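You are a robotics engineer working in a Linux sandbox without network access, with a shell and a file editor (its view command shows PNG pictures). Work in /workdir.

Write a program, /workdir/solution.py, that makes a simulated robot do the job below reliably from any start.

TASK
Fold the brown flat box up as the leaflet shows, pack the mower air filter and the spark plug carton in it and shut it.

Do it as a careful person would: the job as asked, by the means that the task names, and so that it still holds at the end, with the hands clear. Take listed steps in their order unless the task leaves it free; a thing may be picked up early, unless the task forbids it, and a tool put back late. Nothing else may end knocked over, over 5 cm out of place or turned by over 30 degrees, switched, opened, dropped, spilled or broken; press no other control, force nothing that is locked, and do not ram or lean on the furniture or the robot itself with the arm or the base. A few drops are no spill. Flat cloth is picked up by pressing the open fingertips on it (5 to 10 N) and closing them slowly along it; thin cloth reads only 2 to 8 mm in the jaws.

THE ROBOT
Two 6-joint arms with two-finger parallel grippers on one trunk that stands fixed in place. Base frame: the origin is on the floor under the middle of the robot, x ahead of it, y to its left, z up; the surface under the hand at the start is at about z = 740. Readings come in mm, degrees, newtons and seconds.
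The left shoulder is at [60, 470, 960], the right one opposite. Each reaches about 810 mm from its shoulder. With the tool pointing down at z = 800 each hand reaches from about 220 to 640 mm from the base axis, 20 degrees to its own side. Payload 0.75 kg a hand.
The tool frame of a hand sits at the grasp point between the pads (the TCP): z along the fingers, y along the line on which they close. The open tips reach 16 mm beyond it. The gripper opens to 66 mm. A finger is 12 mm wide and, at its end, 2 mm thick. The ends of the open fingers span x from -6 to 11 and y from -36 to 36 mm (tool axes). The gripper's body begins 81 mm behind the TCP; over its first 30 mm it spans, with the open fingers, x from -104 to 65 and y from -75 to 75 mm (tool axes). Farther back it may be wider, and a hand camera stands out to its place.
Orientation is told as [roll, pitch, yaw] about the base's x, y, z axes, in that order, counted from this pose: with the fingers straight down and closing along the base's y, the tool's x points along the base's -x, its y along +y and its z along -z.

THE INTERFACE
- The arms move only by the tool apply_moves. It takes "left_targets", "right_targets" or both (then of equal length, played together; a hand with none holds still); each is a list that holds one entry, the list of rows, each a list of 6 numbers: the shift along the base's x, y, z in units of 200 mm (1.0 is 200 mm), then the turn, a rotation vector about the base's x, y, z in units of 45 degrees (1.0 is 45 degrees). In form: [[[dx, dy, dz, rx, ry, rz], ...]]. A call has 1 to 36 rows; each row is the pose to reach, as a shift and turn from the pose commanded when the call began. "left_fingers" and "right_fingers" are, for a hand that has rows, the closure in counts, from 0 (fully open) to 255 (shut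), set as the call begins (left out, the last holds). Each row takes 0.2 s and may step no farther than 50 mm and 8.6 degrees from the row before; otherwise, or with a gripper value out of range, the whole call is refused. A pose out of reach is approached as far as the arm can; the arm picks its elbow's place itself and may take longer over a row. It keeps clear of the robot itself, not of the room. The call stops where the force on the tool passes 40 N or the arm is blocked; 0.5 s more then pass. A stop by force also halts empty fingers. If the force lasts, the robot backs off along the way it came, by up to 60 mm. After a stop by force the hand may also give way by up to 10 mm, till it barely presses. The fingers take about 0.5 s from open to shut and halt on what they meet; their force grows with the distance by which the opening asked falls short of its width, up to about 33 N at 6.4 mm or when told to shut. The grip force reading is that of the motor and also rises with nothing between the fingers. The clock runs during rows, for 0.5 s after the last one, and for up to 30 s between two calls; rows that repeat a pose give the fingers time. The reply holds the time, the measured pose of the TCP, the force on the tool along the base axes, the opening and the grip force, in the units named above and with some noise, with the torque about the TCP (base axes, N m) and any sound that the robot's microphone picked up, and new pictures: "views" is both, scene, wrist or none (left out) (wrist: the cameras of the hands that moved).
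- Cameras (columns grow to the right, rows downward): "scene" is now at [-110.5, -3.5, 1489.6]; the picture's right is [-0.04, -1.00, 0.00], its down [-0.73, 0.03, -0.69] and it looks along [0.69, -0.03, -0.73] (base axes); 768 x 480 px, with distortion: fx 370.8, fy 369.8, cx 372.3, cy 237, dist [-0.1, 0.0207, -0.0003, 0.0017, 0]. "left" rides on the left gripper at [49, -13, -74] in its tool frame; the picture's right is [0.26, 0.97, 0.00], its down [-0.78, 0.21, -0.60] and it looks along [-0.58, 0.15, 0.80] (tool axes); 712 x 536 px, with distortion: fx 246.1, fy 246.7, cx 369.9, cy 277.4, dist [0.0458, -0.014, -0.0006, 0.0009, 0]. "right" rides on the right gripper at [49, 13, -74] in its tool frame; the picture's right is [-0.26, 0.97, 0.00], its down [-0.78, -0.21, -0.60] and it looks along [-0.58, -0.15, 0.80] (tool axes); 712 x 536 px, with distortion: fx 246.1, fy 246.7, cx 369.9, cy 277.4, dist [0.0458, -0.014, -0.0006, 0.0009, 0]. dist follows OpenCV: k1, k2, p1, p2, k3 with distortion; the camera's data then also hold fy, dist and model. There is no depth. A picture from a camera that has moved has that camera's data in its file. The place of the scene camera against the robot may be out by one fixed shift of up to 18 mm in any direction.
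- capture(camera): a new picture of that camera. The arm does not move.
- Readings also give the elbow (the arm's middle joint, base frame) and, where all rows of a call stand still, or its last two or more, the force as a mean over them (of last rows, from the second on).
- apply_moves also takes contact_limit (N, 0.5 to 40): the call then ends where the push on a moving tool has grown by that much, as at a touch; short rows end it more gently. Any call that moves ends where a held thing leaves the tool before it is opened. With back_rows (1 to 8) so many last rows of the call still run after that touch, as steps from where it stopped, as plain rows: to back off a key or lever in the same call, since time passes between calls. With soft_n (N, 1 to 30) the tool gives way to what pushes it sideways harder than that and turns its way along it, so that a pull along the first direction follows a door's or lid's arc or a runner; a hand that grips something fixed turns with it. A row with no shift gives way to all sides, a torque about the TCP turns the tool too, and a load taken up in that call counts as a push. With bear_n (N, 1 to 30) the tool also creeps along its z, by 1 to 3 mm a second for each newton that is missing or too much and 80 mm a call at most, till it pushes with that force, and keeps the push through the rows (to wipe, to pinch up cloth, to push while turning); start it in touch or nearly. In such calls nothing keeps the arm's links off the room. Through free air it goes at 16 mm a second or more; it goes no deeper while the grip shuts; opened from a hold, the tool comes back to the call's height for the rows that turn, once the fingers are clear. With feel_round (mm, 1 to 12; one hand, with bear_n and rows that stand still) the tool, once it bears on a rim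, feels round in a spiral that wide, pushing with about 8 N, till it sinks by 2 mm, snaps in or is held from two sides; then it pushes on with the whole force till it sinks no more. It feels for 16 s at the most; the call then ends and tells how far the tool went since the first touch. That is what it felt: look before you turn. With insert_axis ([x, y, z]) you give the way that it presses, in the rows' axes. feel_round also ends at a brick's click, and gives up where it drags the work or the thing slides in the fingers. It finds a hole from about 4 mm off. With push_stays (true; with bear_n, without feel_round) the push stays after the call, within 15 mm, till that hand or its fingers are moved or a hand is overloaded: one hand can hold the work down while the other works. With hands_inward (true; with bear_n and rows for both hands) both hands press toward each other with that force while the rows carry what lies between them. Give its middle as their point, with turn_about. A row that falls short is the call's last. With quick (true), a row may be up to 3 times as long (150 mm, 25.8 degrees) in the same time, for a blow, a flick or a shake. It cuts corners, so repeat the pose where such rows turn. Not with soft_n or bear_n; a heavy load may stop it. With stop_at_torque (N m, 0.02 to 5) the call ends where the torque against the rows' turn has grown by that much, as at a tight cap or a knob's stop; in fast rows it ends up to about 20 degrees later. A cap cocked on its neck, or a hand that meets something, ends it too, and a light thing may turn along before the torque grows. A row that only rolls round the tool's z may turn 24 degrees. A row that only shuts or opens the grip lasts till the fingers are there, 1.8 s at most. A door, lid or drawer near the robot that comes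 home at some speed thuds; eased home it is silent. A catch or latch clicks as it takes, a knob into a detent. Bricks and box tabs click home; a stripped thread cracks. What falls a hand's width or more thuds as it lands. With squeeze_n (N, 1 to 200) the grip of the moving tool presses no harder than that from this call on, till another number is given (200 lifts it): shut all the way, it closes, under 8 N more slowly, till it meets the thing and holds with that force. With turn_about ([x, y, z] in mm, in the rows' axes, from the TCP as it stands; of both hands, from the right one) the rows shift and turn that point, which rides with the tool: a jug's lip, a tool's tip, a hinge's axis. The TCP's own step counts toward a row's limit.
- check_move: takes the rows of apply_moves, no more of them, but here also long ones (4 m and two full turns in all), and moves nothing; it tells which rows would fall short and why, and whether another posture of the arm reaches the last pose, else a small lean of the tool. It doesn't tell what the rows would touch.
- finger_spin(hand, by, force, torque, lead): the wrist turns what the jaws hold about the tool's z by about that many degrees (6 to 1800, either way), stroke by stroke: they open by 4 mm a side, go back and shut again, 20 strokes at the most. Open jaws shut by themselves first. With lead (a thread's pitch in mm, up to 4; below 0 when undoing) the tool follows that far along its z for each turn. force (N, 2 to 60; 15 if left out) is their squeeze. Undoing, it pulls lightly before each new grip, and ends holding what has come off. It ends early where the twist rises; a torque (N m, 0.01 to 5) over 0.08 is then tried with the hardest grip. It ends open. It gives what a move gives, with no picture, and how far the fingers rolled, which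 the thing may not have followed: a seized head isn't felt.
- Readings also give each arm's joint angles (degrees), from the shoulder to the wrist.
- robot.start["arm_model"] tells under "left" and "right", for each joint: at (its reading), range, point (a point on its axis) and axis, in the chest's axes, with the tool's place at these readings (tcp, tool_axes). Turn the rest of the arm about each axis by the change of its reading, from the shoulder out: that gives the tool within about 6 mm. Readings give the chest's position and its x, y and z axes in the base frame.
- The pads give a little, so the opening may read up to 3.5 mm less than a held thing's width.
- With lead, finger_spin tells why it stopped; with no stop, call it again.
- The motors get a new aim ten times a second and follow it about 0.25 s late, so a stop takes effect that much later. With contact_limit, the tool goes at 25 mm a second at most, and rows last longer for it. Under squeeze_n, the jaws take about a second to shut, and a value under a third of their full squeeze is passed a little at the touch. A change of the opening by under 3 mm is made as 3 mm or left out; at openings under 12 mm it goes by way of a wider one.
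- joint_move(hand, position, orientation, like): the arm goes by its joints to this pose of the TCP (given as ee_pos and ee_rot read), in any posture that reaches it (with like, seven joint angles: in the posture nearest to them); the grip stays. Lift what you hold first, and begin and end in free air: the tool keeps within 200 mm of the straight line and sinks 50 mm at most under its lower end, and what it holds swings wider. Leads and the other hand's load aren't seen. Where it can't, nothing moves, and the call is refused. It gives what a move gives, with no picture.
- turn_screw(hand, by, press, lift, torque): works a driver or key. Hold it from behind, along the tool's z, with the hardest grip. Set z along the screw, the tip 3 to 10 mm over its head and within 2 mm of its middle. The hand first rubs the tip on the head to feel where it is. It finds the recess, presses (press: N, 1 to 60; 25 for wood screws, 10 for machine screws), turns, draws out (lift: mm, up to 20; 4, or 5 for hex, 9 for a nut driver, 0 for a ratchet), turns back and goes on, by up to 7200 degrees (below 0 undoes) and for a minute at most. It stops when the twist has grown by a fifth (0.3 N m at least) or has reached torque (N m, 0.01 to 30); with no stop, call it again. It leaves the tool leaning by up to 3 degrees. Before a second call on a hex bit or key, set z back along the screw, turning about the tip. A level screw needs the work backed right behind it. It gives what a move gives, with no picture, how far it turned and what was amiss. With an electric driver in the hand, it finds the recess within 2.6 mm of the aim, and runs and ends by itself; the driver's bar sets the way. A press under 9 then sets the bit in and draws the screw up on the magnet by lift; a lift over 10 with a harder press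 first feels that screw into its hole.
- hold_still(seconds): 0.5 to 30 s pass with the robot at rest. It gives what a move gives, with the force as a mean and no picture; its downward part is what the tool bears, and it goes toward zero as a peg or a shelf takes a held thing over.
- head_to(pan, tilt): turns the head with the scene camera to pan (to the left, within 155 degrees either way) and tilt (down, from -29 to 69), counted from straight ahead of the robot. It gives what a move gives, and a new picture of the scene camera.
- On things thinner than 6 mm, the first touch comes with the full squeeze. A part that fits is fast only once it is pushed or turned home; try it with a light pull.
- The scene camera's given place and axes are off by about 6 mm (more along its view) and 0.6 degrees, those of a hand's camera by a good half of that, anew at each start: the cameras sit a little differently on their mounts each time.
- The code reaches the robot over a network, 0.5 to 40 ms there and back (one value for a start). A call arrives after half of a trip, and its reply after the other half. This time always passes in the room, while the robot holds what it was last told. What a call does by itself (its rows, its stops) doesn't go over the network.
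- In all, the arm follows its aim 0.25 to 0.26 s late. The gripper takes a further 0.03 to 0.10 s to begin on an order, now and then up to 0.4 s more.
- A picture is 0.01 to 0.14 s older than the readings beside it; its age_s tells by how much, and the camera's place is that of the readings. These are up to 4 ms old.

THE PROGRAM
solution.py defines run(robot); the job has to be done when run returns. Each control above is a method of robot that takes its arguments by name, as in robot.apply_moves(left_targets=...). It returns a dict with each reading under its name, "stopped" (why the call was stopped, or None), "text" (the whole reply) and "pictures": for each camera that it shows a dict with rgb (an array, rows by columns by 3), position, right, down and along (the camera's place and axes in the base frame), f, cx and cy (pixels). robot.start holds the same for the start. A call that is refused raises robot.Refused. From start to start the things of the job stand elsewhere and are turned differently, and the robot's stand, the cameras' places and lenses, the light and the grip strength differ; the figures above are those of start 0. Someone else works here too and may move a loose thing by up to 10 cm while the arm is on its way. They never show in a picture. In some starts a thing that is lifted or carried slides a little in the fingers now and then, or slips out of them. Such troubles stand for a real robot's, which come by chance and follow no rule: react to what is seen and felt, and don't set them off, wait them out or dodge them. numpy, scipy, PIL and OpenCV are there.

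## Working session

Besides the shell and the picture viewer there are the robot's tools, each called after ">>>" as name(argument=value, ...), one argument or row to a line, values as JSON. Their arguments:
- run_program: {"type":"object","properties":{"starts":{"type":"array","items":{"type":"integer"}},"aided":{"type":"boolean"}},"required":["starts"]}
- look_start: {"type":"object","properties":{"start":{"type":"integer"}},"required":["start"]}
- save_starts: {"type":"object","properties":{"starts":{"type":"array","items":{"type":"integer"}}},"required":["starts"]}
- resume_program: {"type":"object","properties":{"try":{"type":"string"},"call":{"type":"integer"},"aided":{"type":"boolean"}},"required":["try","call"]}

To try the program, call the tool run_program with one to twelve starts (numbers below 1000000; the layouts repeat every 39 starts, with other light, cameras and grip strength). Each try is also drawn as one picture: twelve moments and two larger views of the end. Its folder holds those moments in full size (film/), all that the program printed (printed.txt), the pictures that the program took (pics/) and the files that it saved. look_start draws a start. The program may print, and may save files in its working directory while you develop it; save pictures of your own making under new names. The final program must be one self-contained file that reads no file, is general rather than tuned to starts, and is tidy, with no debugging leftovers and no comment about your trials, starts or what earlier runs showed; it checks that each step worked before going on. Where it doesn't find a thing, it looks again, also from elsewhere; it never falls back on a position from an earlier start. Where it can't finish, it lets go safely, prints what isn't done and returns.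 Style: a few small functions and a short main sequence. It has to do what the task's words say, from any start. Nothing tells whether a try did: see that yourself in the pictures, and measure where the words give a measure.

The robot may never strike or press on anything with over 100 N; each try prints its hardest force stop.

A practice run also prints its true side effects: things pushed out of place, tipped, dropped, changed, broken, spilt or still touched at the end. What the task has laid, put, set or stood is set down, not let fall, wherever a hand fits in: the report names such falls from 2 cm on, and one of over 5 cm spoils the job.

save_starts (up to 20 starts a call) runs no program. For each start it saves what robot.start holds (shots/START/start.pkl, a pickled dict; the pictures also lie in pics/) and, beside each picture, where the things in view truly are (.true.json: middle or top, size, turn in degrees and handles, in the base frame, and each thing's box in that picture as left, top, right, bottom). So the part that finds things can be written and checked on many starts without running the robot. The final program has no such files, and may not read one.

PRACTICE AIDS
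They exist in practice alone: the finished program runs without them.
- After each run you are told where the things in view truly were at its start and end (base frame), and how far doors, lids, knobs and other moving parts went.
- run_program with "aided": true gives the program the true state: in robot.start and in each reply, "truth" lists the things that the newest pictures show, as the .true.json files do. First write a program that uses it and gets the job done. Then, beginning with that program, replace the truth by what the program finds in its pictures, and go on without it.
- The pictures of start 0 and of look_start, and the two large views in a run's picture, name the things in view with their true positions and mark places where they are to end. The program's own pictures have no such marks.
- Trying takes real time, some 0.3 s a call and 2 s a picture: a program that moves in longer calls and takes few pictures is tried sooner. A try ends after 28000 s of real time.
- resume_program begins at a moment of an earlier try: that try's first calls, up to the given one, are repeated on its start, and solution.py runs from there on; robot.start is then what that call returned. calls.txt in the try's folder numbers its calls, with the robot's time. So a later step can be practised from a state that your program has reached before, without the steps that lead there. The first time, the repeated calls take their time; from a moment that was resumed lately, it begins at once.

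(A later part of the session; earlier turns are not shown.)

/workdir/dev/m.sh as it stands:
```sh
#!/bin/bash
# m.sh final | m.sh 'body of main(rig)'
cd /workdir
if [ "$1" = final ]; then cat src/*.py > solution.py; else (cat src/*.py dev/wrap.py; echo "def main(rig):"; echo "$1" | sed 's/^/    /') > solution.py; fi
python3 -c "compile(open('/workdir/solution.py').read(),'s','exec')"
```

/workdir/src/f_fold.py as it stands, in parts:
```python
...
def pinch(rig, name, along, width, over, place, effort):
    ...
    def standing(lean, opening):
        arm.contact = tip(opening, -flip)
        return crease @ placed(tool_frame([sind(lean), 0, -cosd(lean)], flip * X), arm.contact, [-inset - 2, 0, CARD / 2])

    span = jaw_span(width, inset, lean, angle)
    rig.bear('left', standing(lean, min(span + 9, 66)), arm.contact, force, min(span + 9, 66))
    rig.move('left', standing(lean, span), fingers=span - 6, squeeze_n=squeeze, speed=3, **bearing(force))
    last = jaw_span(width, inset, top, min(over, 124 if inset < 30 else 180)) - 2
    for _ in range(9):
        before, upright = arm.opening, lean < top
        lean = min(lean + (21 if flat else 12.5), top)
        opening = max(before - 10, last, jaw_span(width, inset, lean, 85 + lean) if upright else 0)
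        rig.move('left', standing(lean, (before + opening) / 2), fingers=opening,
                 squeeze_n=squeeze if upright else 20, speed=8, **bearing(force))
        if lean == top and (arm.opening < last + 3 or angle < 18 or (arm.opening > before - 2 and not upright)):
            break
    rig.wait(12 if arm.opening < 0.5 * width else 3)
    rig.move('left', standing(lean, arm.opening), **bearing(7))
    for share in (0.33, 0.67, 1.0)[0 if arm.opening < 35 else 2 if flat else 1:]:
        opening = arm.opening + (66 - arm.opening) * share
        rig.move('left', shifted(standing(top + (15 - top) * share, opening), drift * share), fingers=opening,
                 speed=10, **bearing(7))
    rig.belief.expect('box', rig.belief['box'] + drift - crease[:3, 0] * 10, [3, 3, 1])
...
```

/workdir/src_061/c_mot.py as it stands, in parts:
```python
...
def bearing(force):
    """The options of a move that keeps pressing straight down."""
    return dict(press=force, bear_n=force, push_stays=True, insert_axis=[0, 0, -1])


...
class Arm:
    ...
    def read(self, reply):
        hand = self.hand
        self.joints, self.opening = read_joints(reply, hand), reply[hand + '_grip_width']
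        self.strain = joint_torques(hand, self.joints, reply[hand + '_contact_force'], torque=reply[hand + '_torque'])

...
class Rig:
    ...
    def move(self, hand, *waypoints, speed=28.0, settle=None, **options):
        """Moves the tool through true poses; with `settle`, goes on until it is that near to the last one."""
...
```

>>> run_program(
  starts=[68,46,50,75],
  aided=true,
)

```text
start 68: the program ran to its end; ended at 1787 s after 912 calls; force stops 4, the hardest at 42 N; side effects: none; picture: runs/064_start68/film.png
truly, at the start (base frame, mm): brown flat box middle [385.0, 104.0, 741.0], turned -33.0 degrees; mower air filter middle [467.0, -210.0, 750.0], turned 155.0 degrees; brown flat box inside top [386.0, 105.0, 743.0], turned -33.0 degrees; spark plug carton middle [309.0, -168.0, 751.0], turned -173.0 degrees; brown flat box inner wall middle [298.0, -32.0, 741.0], turned to 0.0 degrees (shut 90.0, open 0.0); brown flat box left side middle [287.0, 167.0, 741.0], turned to 0.0 degrees (shut 90.0, open 0.0); brown flat box wall top middle [313.0, -9.0, 741.0], turned to -0.0 degrees (shut 90.0, open 0.0); brown flat box right front ear middle [425.0, -49.0, 741.0], turned to -0.0 degrees (shut 90.0, open 0.0); brown flat box front wall middle [328.0, 14.0, 741.0], turned to -0.0 degrees (shut 90.0, open 0.0); brown flat box left front ear middle [229.0, 76.0, 741.0], turned to -0.0 degrees (shut 90.0, open 0.0); brown flat box back wall middle [442.0, 194.0, 741.0], turned to -0.0 degrees (shut 90.0, open 0.0); brown flat box left back ear middle [344.0, 256.0, 741.0], turned to 0.0 degrees (shut 90.0, open 0.0); brown flat box right side middle [483.0, 41.0, 741.0], turned to 0.0 degrees (shut 90.0, open 0.0);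 brown flat box right back ear middle [540.0, 131.0, 741.0], turned to 0.0 degrees (shut 90.0, open 0.0); brown flat box lid middle [497.0, 279.0, 741.0], turned to 0.0 degrees (shut 90.0, open 0.0); brown flat box left lid wing middle [409.0, 338.0, 741.0], turned to 0.0 degrees (shut 90.0, open 0.0)
truly, at the end (base frame, mm): brown flat box middle [366.0, 37.0, 741.0], turned -3.0 degrees; mower air filter middle [388.0, 44.0, 753.0], turned 87.0 degrees; brown flat box inside top [366.0, 39.0, 743.0], turned -3.0 degrees; brown flat box back wall middle [370.0, 120.0, 766.0], turned to 87.6 degrees (shut 90.0, open 0.0); brown flat box right back ear middle [434.0, 112.0, 766.0], turned to 89.5 degrees (shut 90.0, open 0.0); brown flat box lid middle [367.0, 44.0, 789.0], turned to 93.6 degrees (shut 90.0, open 0.0); brown flat box wall top middle [362.0, -41.0, 791.0], turned to 85.0 degrees (shut 90.0, open 0.0); brown flat box left lid wing middle [279.0, 46.0, 770.0], turned to 87.8 degrees (shut 90.0, open 0.0); brown flat box front wall middle [362.0, -44.0, 766.0], turned to 89.4 degrees (shut 90.0, open 0.0); brown flat box left side middle [275.0, 42.0, 766.0], turned to 89.4 degrees (shut 90.0, open 0.0); brown flat box inner wall middle [362.0, -37.0, 767.0], turned to 94.1 degrees (shut 90.0, open 0.0); brown flat box right front ear middle [425.0, -44.0, 766.0], turned to 89.6 degrees (shut 90.0, open 0.0); brown flat box lid flap middle [363.0, -33.0, 767.0], turned to 86.2 degrees (shut 90.0, open 0.0)
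truly, parts that move: brown flat box inner wall turns from 90 (shut) to 0 (open) degrees: 0 at the start, 0 to 108.8 on the way, 94.1 at the end; brown flat box left side turns from 90 (shut) to 0 (open) degrees: 0 at the start, 0 to 144.7 on the way, 89.4 at the end; brown flat box wall top turns from 90 (shut) to 0 (open) degrees: -0 at the start, -0.1 to 98.8 on the way, 85 at the end; brown flat box right front ear turns from 90 (shut) to 0 (open) degrees: -0 at the start, -10.2 to 146.2 on the way, 89.6 at the end; brown flat box front wall turns from 90 (shut) to 0 (open) degrees: -0 at the start, -1.6 to 92.2 on the way, 89.4 at the end; brown flat box left front ear turns from 90 (shut) to 0 (open) degrees: -0 at the start, -23.6 to 146.4 on the way, 89.6 at the end; brown flat box back wall turns from 90 (shut) to 0 (open) degrees: -0 at the start, -1.4 to 90.5 on the way, 87.6 at the end; brown flat box left back ear turns from 90 (shut) to 0 (open) degrees: 0 at the start, -23.6 to 156.2 on the way, 89.8 at the end
done

start 46: the program ran to its end; ended at 1520 s after 777 calls; force stops 2, the hardest at 53 N; side effects: none; picture: runs/064_start46/film.png
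truly, at the start (base frame, mm): brown flat box middle [391.0, 110.0, 741.0], turned 2.0 degrees; mower air filter middle [510.0, -188.0, 750.0], turned -15.0 degrees; brown flat box inside top [391.0, 112.0, 743.0], turned 2.0 degrees; spark plug carton middle [377.0, -115.0, 751.0], turned 13.0 degrees; brown flat box inner wall middle [398.0, -52.0, 741.0], turned to -0.0 degrees (shut 90.0, open 0.0); brown flat box left side middle [275.0, 105.0, 741.0], turned to -0.0 degrees (shut 90.0, open 0.0); brown flat box left back ear middle [271.0, 211.0, 741.0], turned to 0.0 degrees (shut 90.0, open 0.0); brown flat box wall top middle [397.0, -24.0, 741.0], turned to -0.0 degrees (shut 90.0, open 0.0); brown flat box back wall middle [387.0, 216.0, 741.0], turned to -0.0 degrees (shut 90.0, open 0.0); brown flat box front wall middle [396.0, 4.0, 741.0], turned to -0.0 degrees (shut 90.0, open 0.0); brown flat box left front ear middle [280.0, -2.0, 741.0], turned to -0.0 degrees (shut 90.0, open 0.0); brown flat box left lid wing middle [277.0, 316.0, 741.0], turned to 0.0 degrees (shut 90.0, open 0.0); brown flat box lid middle [383.0, 317.0, 741.0], turned to 0.0 degrees (shut 90.0, open 0.0); brown flat box right side middle [507.0, 114.0, 741.0], turned to 0.0 degrees (shut 90.0, open 0.0); brown flat box right back ear middle [503.0, 220.0, 741.0], turned to 0.0 degrees (shut 90.0, open 0.0); brown flat box right front ear middle [512.0, 7.0, 741.0], turned to -0.0 degrees (shut 90.0, open 0.0)
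truly, at the end (base frame, mm): brown flat box middle [366.0, 38.0, 741.0], turned 0.0 degrees; mower air filter middle [382.0, 43.0, 753.0], turned 90.0 degrees; brown flat box inside top [366.0, 40.0, 743.0], turned 0.0 degrees; brown flat box back wall middle [366.0, 121.0, 766.0], turned to 87.7 degrees (shut 90.0, open 0.0); brown flat box right back ear middle [430.0, 117.0, 766.0], turned to 89.5 degrees (shut 90.0, open 0.0); brown flat box lid middle [366.0, 45.0, 788.0], turned to 94.3 degrees (shut 90.0, open 0.0); brown flat box wall top middle [367.0, -40.0, 791.0], turned to 87.8 degrees (shut 90.0, open 0.0); brown flat box front wall middle [367.0, -44.0, 766.0], turned to 89.4 degrees (shut 90.0, open 0.0); brown flat box left lid wing middle [279.0, 42.0, 769.0], turned to 87.8 degrees (shut 90.0, open 0.0); brown flat box inner wall middle [367.0, -37.0, 767.0], turned to 91.4 degrees (shut 90.0, open 0.0); brown flat box left side middle [275.0, 37.0, 766.0], turned to 89.6 degrees (shut 90.0, open 0.0); brown flat box right front ear middle [429.0, -40.0, 766.0], turned to 89.6 degrees (shut 90.0, open 0.0)
truly, parts that move: brown flat box inner wall turns from 90 (shut) to 0 (open) degrees: -0 at the start, -0 to 107.7 on the way, 91.4 at the end; brown flat box left side turns from 90 (shut) to 0 (open) degrees: -0 at the start, -0 to 142.3 on the way, 89.6 at the end; brown flat box left back ear turns from 90 (shut) to 0 (open) degrees: 0 at the start, -17 to 154.5 on the way, 90.1 at the end; brown flat box wall top turns from 90 (shut) to 0 (open) degrees: -0 at the start, -0.1 to 97.4 on the way, 87.8 at the end; brown flat box back wall turns from 90 (shut) to 0 (open) degrees: -0 at the start, -1.3 to 90.5 on the way, 87.7 at the end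; brown flat box front wall turns from 90 (shut) to 0 (open) degrees: -0 at the start, -1.6 to 92.9 on the way, 89.4 at the end; brown flat box left front ear turns from 90 (shut) to 0 (open) degrees: -0 at the start, -17.1 to 147.4 on the way, 89.6 at the end; brown flat box left lid wing turns from 90 (shut) to 0 (open) degrees: 0 at the start, 0 to 146.3 on the way, 87.8 at the end
done

start 50: the program ran to its end; ended at 1814 s after 938 calls; force stops 3, the hardest at 42 N; side effects: none; picture: runs/064_start50/film.png
truly, at the start (base frame, mm): brown flat box middle [352.0, 88.0, 741.0], turned -5.0 degrees; mower air filter middle [343.0, -278.0, 750.0], turned 153.0 degrees; brown flat box inside top [352.0, 90.0, 743.0], turned -5.0 degrees; spark plug carton middle [342.0, -179.0, 751.0], turned 36.0 degrees; brown flat box inner wall middle [337.0, -72.0, 741.0], turned to 0.0 degrees (shut 90.0, open 0.0); brown flat box wall top middle [339.0, -45.0, 741.0], turned to -0.0 degrees (shut 90.0, open 0.0); brown flat box front wall middle [342.0, -17.0, 741.0], turned to -0.0 degrees (shut 90.0, open 0.0); brown flat box right front ear middle [457.0, -29.0, 741.0], turned to -0.0 degrees (shut 90.0, open 0.0); brown flat box left side middle [236.0, 99.0, 741.0], turned to 0.0 degrees (shut 90.0, open 0.0); brown flat box left front ear middle [226.0, -8.0, 741.0], turned to -0.0 degrees (shut 90.0, open 0.0); brown flat box left back ear middle [246.0, 205.0, 741.0], turned to 0.0 degrees (shut 90.0, open 0.0); brown flat box back wall middle [362.0, 194.0, 741.0], turned to -0.0 degrees (shut 90.0, open 0.0); leaflet middle [610.0, 28.0, 873.0], turned -88.0 degrees; brown flat box right side middle [468.0, 77.0, 741.0],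 turned to 0.0 degrees (shut 90.0, open 0.0); brown flat box left lid wing middle [266.0, 308.0, 741.0], turned to 0.0 degrees (shut 90.0, open 0.0); brown flat box lid middle [371.0, 295.0, 741.0], turned to 0.0 degrees (shut 90.0, open 0.0)
truly, at the end (base frame, mm): brown flat box middle [372.0, 41.0, 741.0], turned 0.0 degrees; mower air filter middle [392.0, 46.0, 753.0], turned 90.0 degrees; brown flat box inside top [372.0, 43.0, 743.0], turned 0.0 degrees; brown flat box back wall middle [372.0, 124.0, 766.0], turned to 87.6 degrees (shut 90.0, open 0.0); brown flat box right back ear middle [436.0, 119.0, 765.0], turned to 89.5 degrees (shut 90.0, open 0.0); brown flat box lid middle [372.0, 48.0, 787.0], turned to 94.9 degrees (shut 90.0, open 0.0); brown flat box wall top middle [372.0, -38.0, 791.0], turned to 90.4 degrees (shut 90.0, open 0.0); brown flat box front wall middle [372.0, -41.0, 766.0], turned to 89.4 degrees (shut 90.0, open 0.0); brown flat box left lid wing middle [285.0, 46.0, 768.0], turned to 87.9 degrees (shut 90.0, open 0.0); brown flat box inner wall middle [372.0, -34.0, 766.0], turned to 88.8 degrees (shut 90.0, open 0.0); brown flat box left side middle [281.0, 41.0, 766.0], turned to 89.9 degrees (shut 90.0, open 0.0); brown flat box lid flap middle [372.0, -29.0, 764.0], turned to 84.8 degrees (shut 90.0, open 0.0); brown flat box right front ear middle [434.0, -37.0, 765.0], turned to 89.6 degrees (shut 90.0, open 0.0)
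truly, parts that move: brown flat box inner wall turns from 90 (shut) to 0 (open) degrees: 0 at the start, 0 to 109.1 on the way, 88.8 at the end; brown flat box wall top turns from 90 (shut) to 0 (open) degrees: -0 at the start, -0.1 to 98.5 on the way, 90.4 at the end; brown flat box front wall turns from 90 (shut) to 0 (open) degrees: -0 at the start, -2.3 to 92.2 on the way, 89.4 at the end; brown flat box right front ear turns from 90 (shut) to 0 (open) degrees: -0 at the start, -19.3 to 145.3 on the way, 89.6 at the end; brown flat box left side turns from 90 (shut) to 0 (open) degrees: 0 at the start, 0 to 144.5 on the way, 89.9 at the end; brown flat box left front ear turns from 90 (shut) to 0 (open) degrees: -0 at the start, -22.9 to 146.6 on the way, 89.6 at the end; brown flat box left back ear turns from 90 (shut) to 0 (open) degrees: 0 at the start, -22.9 to 153.2 on the way, 90 at the end; brown flat box back wall turns from 90 (shut) to 0 (open) degrees: -0 at the start, -0.8 to 90.5 on the way, 87.6 at the end
done

start 75: the program ran to its end; ended at 1522 s after 760 calls; force stops 0; side effects: none; picture: runs/064_start75/film.png
truly, at the start (base frame, mm): brown flat box middle [414.0, 175.0, 741.0], turned 6.0 degrees; mower air filter middle [352.0, -60.0, 750.0], turned -21.0 degrees; brown flat box inside top [414.0, 177.0, 743.0], turned 6.0 degrees; spark plug carton middle [444.0, -81.0, 751.0], turned -84.0 degrees; brown flat box inner wall middle [432.0, 14.0, 741.0], turned to 0.0 degrees (shut 90.0, open 0.0); brown flat box left front ear middle [311.0, 56.0, 741.0], turned to -0.0 degrees (shut 90.0, open 0.0); brown flat box wall top middle [429.0, 42.0, 741.0], turned to -0.0 degrees (shut 90.0, open 0.0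); brown flat box front wall middle [426.0, 69.0, 741.0], turned to -0.0 degrees (shut 90.0, open 0.0); brown flat box left side middle [299.0, 162.0, 741.0], turned to 0.0 degrees (shut 90.0, open 0.0); brown flat box back wall middle [403.0, 281.0, 741.0], turned to -0.0 degrees (shut 90.0, open 0.0); brown flat box left back ear middle [287.0, 268.0, 741.0], turned to 0.0 degrees (shut 90.0, open 0.0); brown flat box right front ear middle [541.0, 81.0, 741.0], turned to -0.0 degrees (shut 90.0, open 0.0); brown flat box right side middle [530.0, 188.0, 741.0], turned to 0.0 degrees (shut 90.0, open 0.0); brown flat box right back ear middle [518.0, 293.0, 741.0], turned to 0.0 degrees (shut 90.0, open 0.0); brown flat box lid middle [392.0, 381.0, 741.0], turned to 0.0 degrees (shut 90.0, open 0.0); brown flat box left lid wing middle [286.0, 373.0, 741.0], turned to 0.0 degrees (shut 90.0, open 0.0)
truly, at the end (base frame, mm): brown flat box middle [370.0, 39.0, 741.0], turned -3.0 degrees; brown flat box inside top [370.0, 41.0, 743.0], turned -3.0 degrees; spark plug carton middle [332.0, 45.0, 754.0], turned -93.0 degrees; brown flat box back wall middle [374.0, 122.0, 766.0], turned to 87.6 degrees (shut 90.0, open 0.0); brown flat box right back ear middle [437.0, 114.0, 765.0], turned to 89.5 degrees (shut 90.0, open 0.0); brown flat box lid middle [370.0, 46.0, 787.0], turned to 94.9 degrees (shut 90.0, open 0.0); brown flat box wall top middle [366.0, -39.0, 791.0], turned to 86.0 degrees (shut 90.0, open 0.0); brown flat box left lid wing middle [282.0, 48.0, 768.0], turned to 87.9 degrees (shut 90.0, open 0.0); brown flat box front wall middle [366.0, -43.0, 766.0], turned to 89.4 degrees (shut 90.0, open 0.0); brown flat box left side middle [278.0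, 44.0, 766.0], turned to 89.7 degrees (shut 90.0, open 0.0); brown flat box inner wall middle [366.0, -35.0, 767.0], turned to 93.1 degrees (shut 90.0, open 0.0); brown flat box right front ear middle [427.0, -42.0, 765.0], turned to 89.6 degrees (shut 90.0, open 0.0); brown flat box lid flap middle [366.0, -31.0, 764.0], turned to 84.8 degrees (shut 90.0, open 0.0)
truly, parts that move: brown flat box inner wall turns from 90 (shut) to 0 (open) degrees: 0 at the start, 0 to 108.4 on the way, 93.1 at the end; brown flat box left front ear turns from 90 (shut) to 0 (open) degrees: -0 at the start, -9.8 to 146.2 on the way, 89.6 at the end; brown flat box wall top turns from 90 (shut) to 0 (open) degrees: -0 at the start, -0.1 to 98.8 on the way, 86 at the end; brown flat box front wall turns from 90 (shut) to 0 (open) degrees: -0 at the start, -2 to 92.7 on the way, 89.4 at the end; brown flat box left side turns from 90 (shut) to 0 (open) degrees: 0 at the start, 0 to 139.2 on the way, 89.7 at the end; brown flat box back wall turns from 90 (shut) to 0 (open) degrees: -0 at the start, -1.3 to 90.5 on the way, 87.6 at the end; brown flat box left back ear turns from 90 (shut) to 0 (open) degrees: 0 at the start, -9.8 to 153.1 on the way, 90.1 at the end; brown flat box right front ear turns from 90 (shut) to 0 (open) degrees: -0 at the start, -18.3 to 146.4 on the way, 89.6 at the end
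done
```

```bash
cd /workdir && cp -r src src_064; dev/l3.sh 064_ | sed 's/!!//g'
```

```text
064_start46 
[survey 0 t0] CAL left True CAL right True 
[clear_space 29 t64] carry@32 
[fold_sides 50 t97] side+@71: 5 7 (F53) 20 (slip) 40 71 79 81 side-@205: 8 20 side-=29 72 80 85 
[fold_ears 292 t517] fold_ear@307 fold_ear@322 fold_ear@341 fold_ear@351 
[roll_front 367 t735] raise_front@377 push_over@410 seat_inner_wall@427 <click, click> 
[crease_lid 440 t883] wing+@449: 4 (F45) 10 26 (slip) 58 88 wing-@544: 10 32 (slip) 53 90 flap@615: 9 34 62 
[raise_lid 664 t1280] lift_lid@674 
[pack 700 t1365] carry@702 carry@722 
[shut_lid 740 t1436] tip_lid@743 tuck_flap@755 DONE 
[end 776 t1517]
064_start50 
[survey 0 t0] CAL left True CAL right True 
[clear_space 29 t65] carry@31 carry@48 
[fold_sides 66 t125] side+@86: 1 2 8 (F40) 8 (slip) 23 42 72 75 79 (slip) 83 side-@281: 5 11 31 73 80 80 86 
[fold_ears 403 t720] fold_ear@422 fold_ear@437 fold_ear@459 fold_ear@469 
[roll_front 485 t943] raise_front@494 push_over@521 (slip) (slip) seat_inner_wall@540 <click, click> 
[crease_lid 551 t1081] wing+@561: 11 14 39 wing+=32 69 (F42) (F42) 70 92 wing-@681: 11 28 73 82 90 flap@767: 9 32 60 
[raise_lid 816 t1565] lift_lid@830 
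[pack 855 t1652] carry@857 carry@878 
[shut_lid 897 t1724] tip_lid@900 tuck_flap@913 DONE 
[end 937 t1811]
064_start68 
[survey 0 t0] CAL left True CAL right True 
[clear_space 29 t64] carry@31 carry@51 
[fold_sides 70 t127] turn_box@90 side+@120: -0 -0 4 9 35 (slip) 67 79 84 side-@266: 4 12 33 72 80 85 
[fold_ears 366 t644] fold_ear@385 fold_ear@400 fold_ear@418 fold_ear@428 
[roll_front 440 t860] raise_front@449 push_over@475 seat_inner_wall@492 <click, click> 
[crease_lid 506 t1001] wing+@516: 4 5 14 26 wing+=32 65 (F40) (F42) 68 88 wing-@647: 10 15 33 75 84 (F40) (F40) 86 flap@751: 8 36 62 
[raise_lid 798 t1547] lift_lid@810 
[pack 834 t1632] carry@836 carry@854 
[shut_lid 873 t1700] tip_lid@876 flap=59 tuck_flap@890 DONE 
[end 911 t1784]
064_start75 
[survey 0 t0] CAL left True CAL right True 
[clear_space 29 t64] carry@31 carry@48 
[fold_sides 63 t123] side+@74: 7 29 68 79 84 side-@174: 9 29 (slip) 70 80 83 
[fold_ears 262 t473] fold_ear@277 fold_ear@291 fold_ear@308 fold_ear@318 
[roll_front 330 t684] raise_front@340 push_over@365 (slip) seat_inner_wall@382 <click, click> 
[crease_lid 395 t823] wing+@405: 10 20 41 70 90 wing-@502: 12 24 31 70 87 flap@588: 9 32 62 
[raise_lid 637 t1265] lift_lid@646 
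[pack 669 t1345] carry@671 noitem[89] carry@681 carry@701 
[shut_lid 721 t1435] tip_lid@724 tuck_flap@737 DONE 
[end 759 t1519]
```

```bash
cd /workdir && for r in 46 50 68; do python3 - runs/064_start$r/log.txt <<'EOF'
import sys,re
L=open(sys.argv[1]).read().split('\n');done=-1
for i,l in enumerate(L):
    if l.startswith('STOP') and 'limit' in l and i>done:
        j=i
        while not L[j].startswith('STATE'): j-=1
        print(sys.argv[1][5:16],L[j][13:60]);k=min(i+4,len(L))
        for m in L[max(j+4,i-3):k]: print(re.sub(' +',' ',m.replace('. ',' ').replace('.]',']'))[:135] if not m.startswith('STOP') else m[:20]+m[66:90])
        done=i+6
EOF
done; grep -n 'ITEM \[8[6-9]\|ITEM \[9[0-3]' runs/064_start75/log.txt | cut -c1-160
```

```text
064_start46 pinch side+ 0 49.2 141.66666666666669 4 call 99
 l [90 0 3] [136 0 13] e [ 5 0 -0] P 21 F [ 4 -2 19] w 47.0 g 5 t 191 B[338, 195, 741]4 side+=16.7
 l [90 0 4] [132 0 23] e [8 0 1] P 21 F [ 7 -2 18] w 46.3 g 12 t 193 side+=29.1
 l [90 -1 4] [126 -0 32] e [ 8 -0 2] P 21 F [ 5 2 21] w 46.1 g 11 t 195 side+=41.7
STOP stopped in row s limit at 53 N (the rea
 l [89 -1 4] [113 -2 31] e [0 0 0] P 0 F [-2 -2 2] w 35.5 t 196 B[338, 196, 742]3 side+=20.7
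 l [85 -4 5] [108 -3 31] e [ 2 -4 0] P 7 F [1 2 9] w 34.9 t 201 B[334, 191, 741]4
 l [86 -4 4] [120 -4 32] e [-1 -4 -0] P 7 F [-4 2 9] w 43.9 t 203 B[334, 191, 742]4
064_start46 pinch wing+ 221 41.3 148.33333333333334 2 call 
 l [ 75 221 3] [136 221 -0] e [-0 0 -0] P 26 F [ 1 -0 26] w 61.4 t 929 
 l [ 77 221 3] [129 221 1] e [1 0 0] P 26 F [ 6 -0 17] w 52.6 g 14 t 931 B[319, 81, 742]2 wing+=5.5
STOP stopped in row s limit at 45 N (the rea
 l [ 81 221 5] [127 221 21] e [0 0 0] P 0 F [-2 1 -1] w 48.8 t 933 B[317, 81, 742]2 wing+=9.4
 l [ 79 221 3] [122 221 18] e [ 3 0 -0] P 7 F [ 7 2 14] w 45.5 t 938 
 l [ 74 223 3] [137 222 19] e [-7 -1 -1] P 7 F [-5 -1 9] w 65.3 t 939 B[316, 81, 742]3
064_start50 pinch side+ 0 49.2 141.66666666666669 6 call 13
 l [82 0 4] [148 0 3] e [-1 0 1] P 21 F [ 2 -0 22] w 66.0 t 246 B[342, 196, 741]-5
 l [84 0 4] [140 -0 3] e [0 0 1] P 21 F [ 8 -2 12] w 56.3 g 6 t 247 B[340, 196, 741]-5 side+=7.9
 l [87 1 4] [137 0 15] e [3 0 1] P 21 F [ 2 -0 24] w 50.6 g 12 t 249 B[338, 197, 741]-5 side+=22.7
STOP stopped in row s limit at 40 N (the rea
 l [85 -0 5] [137 0 25] e [0 0 0] P 0 F [-3 2 0] w 55.7 t 250 B[333, 198, 742]-6 side+=9.7
 l [91 2 5] [125 2 31] e [ 4 2 -1] P 21 F [10 -3 17] w 42.5 t 252 front=0.7 side+=3.7
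 l [91 1 5] [110 2 27] e [ 5 1 -3] P 21 F [ 5 -1 24] w 28.8 t 254 B[334, 198, 746]-6t3 back=0.8 side+=2.6
064_start50 pinch wing+ 221 41.3 148.33333333333334 6 call 
 l [ 48 221 4] [ 97 221 3] e [-3 0 1] P 25 F [-3 1 23] w 49.5 g 4 t 1235 wing+=74.3
 l [ 48 221 4] [ 90 221 12] e [-2 0 0] P 25 F [-2 -1 22] w 42.9 t 1236 wing+=96.7
 l [ 49 221 4] [ 85 221 21] e [-1 0 0] P 25 F [-5 0 20] w 39.4 t 1238 wing+=112.0
STOP stopped in row s limit at 42 N (the rea
 l [ 51 220 5] [ 82 220 23] e [0 0 0] P 0 F [-2 -0 6] w 35.4 t 1240 B[315, 88, 742]3 wing+=118.5
STOP stopped in row s limit at 42 N (the rea
 l [ 54 219 5] [ 75 220 20] e [0 0 0] P 0 F [-3 -0 7] w 25.3 t 1241 B[304, 83, 742]9 wing+=88.6
064_start68 pinch wing+ 221 41.3 148.33333333333334 6 call 
 l [ 51 222 2] [ 93 222 11] e [-0 1 -1] P 25 F [-2 -0 25] w 42.6 t 1177 wing+=89.8
 l [ 51 222 3] [ 87 222 20] e [ 1 1 -1] P 25 F [-10 2 27] w 39.8 t 1179 wing+=104.0
 l [ 53 222 3] [ 82 222 24] e [ 3 1 -2] P 25 F [-9 1 29] w 35.3 t 1180 B[317, 84, 742]1 wing+=115.4
STOP stopped in row s limit at 40 N (the rea
 l [ 56 223 3] [ 78 222 20] e [0 0 0] P 0 F [-4 -1 7] w 27.6 t 1182 B[316, 84, 742]2 wing+=121.4
STOP stopped in row s limit at 42 N (the rea
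 l [ 54 219 3] [ 70 220 15] e [0 0 0] P 0 F [-4 0 7] w 20.2 t 1183 B[308, 75, 742]7 wing+=96.2
064_start68 pinch wing- 221 41.3 153.33333333333334 6 call 
 l [-103 222 1] [-50 222 2] e [-1 1 -1] P 25 F [ 4 -3 17] w 52.7 t 1435 
 l [-93 223 2] [-55 223 2] e [-3 2 -1] P 25 F [-0 -0 11] w 38.1 g 4 t 1436 B[388, 65, 742]2 wing-=88.0
STOP stopped in row s limit at 40 N (the rea
 l [-95 223 8] [-55 223 2] e [0 0 0] P 0 F [ 0 -2 10] w 41.0 t 1438 wing-=88.8
STOP stopped in row s limit at 40 N (the rea
 l [-91 221 14] [-54 221 2] e [0 0 0] P 0 F [ 2 -3 9] w 38.6 t 1439 B[389, 63, 742]2 wing-=98.7
617:ITEM [86] scene air filter (array([ 302.5, -337.1]), 91) | TRUE ([304.0, -338.0, 750.0], -90.0)
621:ITEM [88] right air filter (array([ 302.5, -336.1]), 90) | TRUE ([304.0, -338.0, 750.0], -90.0)
623:ITEM [89] right air filter None | TRUE ([304.0, -413.0, 750.0], -90.0)
627:ITEM [90] scene air filter (array([ 301.6, -411.2]), 90) | TRUE ([304.0, -413.0, 750.0], -90.0)
631:ITEM [92] right air filter (array([ 302.2, -411.3]), 90) | TRUE ([304.0, -413.0, 750.0], -90.0)
633:ITEM [93] right air filter (array([ 302.1, -411. ]), 90) | TRUE ([304.0, -413.0, 750.0], -90.0)
```

```bash
cd /workdir && python3 - <<'EOF'
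def sub(f,a,b):
    s=open(f).read(); assert s.count(a)==1,(f,a,s.count(a)); open(f,'w').write(s.replace(a,b))
sub('src/f_fold.py','''        rig.move('left', standing(lean, (before + opening) / 2), fingers=opening,
                 squeeze_n=squeeze if upright else 20, speed=8, **bearing(force))
''','''        if not rig.move('left', standing(lean, (before + opening) / 2), fingers=opening,
                        squeeze_n=squeeze if upright else 20, speed=8, **bearing(force)):
            top = lean
            break
''')
EOF
sed -n '/^def pinch/,/^def crease_up/p' src/f_fold.py | tail -24; dev/m.sh "steps(rig,survey)"
```

```text
    last = jaw_span(width, inset, top, min(over, 124 if inset < 30 else 180)) - 2
    for _ in range(9):
        before, upright = arm.opening, lean < top
        lean = min(lean + (21 if flat else 12.5), top)
        opening = max(before - 10, last, jaw_span(width, inset, lean, 85 + lean) if upright else 0)
        if not rig.move('left', standing(lean, (before + opening) / 2), fingers=opening,
                        squeeze_n=squeeze if upright else 20, speed=8, **bearing(force)):
            top = lean
            break
        if lean == top and (arm.opening < last + 3 or angle < 18 or (arm.opening > before - 2 and not upright)):
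            break
    rig.wait(12 if arm.opening < 0.5 * width else 3)
    rig.move('left', standing(lean, arm.opening), **bearing(7))
    for share in (0.33, 0.67, 1.0)[0 if arm.opening < 35 else 2 if flat else 1:]:
        opening = arm.opening + (66 - arm.opening) * share
        rig.move('left', shifted(standing(top + (15 - top) * share, opening), drift * share), fingers=opening,
                 speed=10, **bearing(7))
    rig.belief.expect('box', rig.belief['box'] + drift - crease[:3, 0] * 10, [3, 3, 1])
    rig.lift_off('left', 20)
    upright = shifted(standing(0, 66), drift)
    rig.move('left', raised(upright), raised(shifted(upright, crease[:3, 0] * (inset - 60)), OVERVIEW))


def crease_up(rig, name, along, width, wanted):
```

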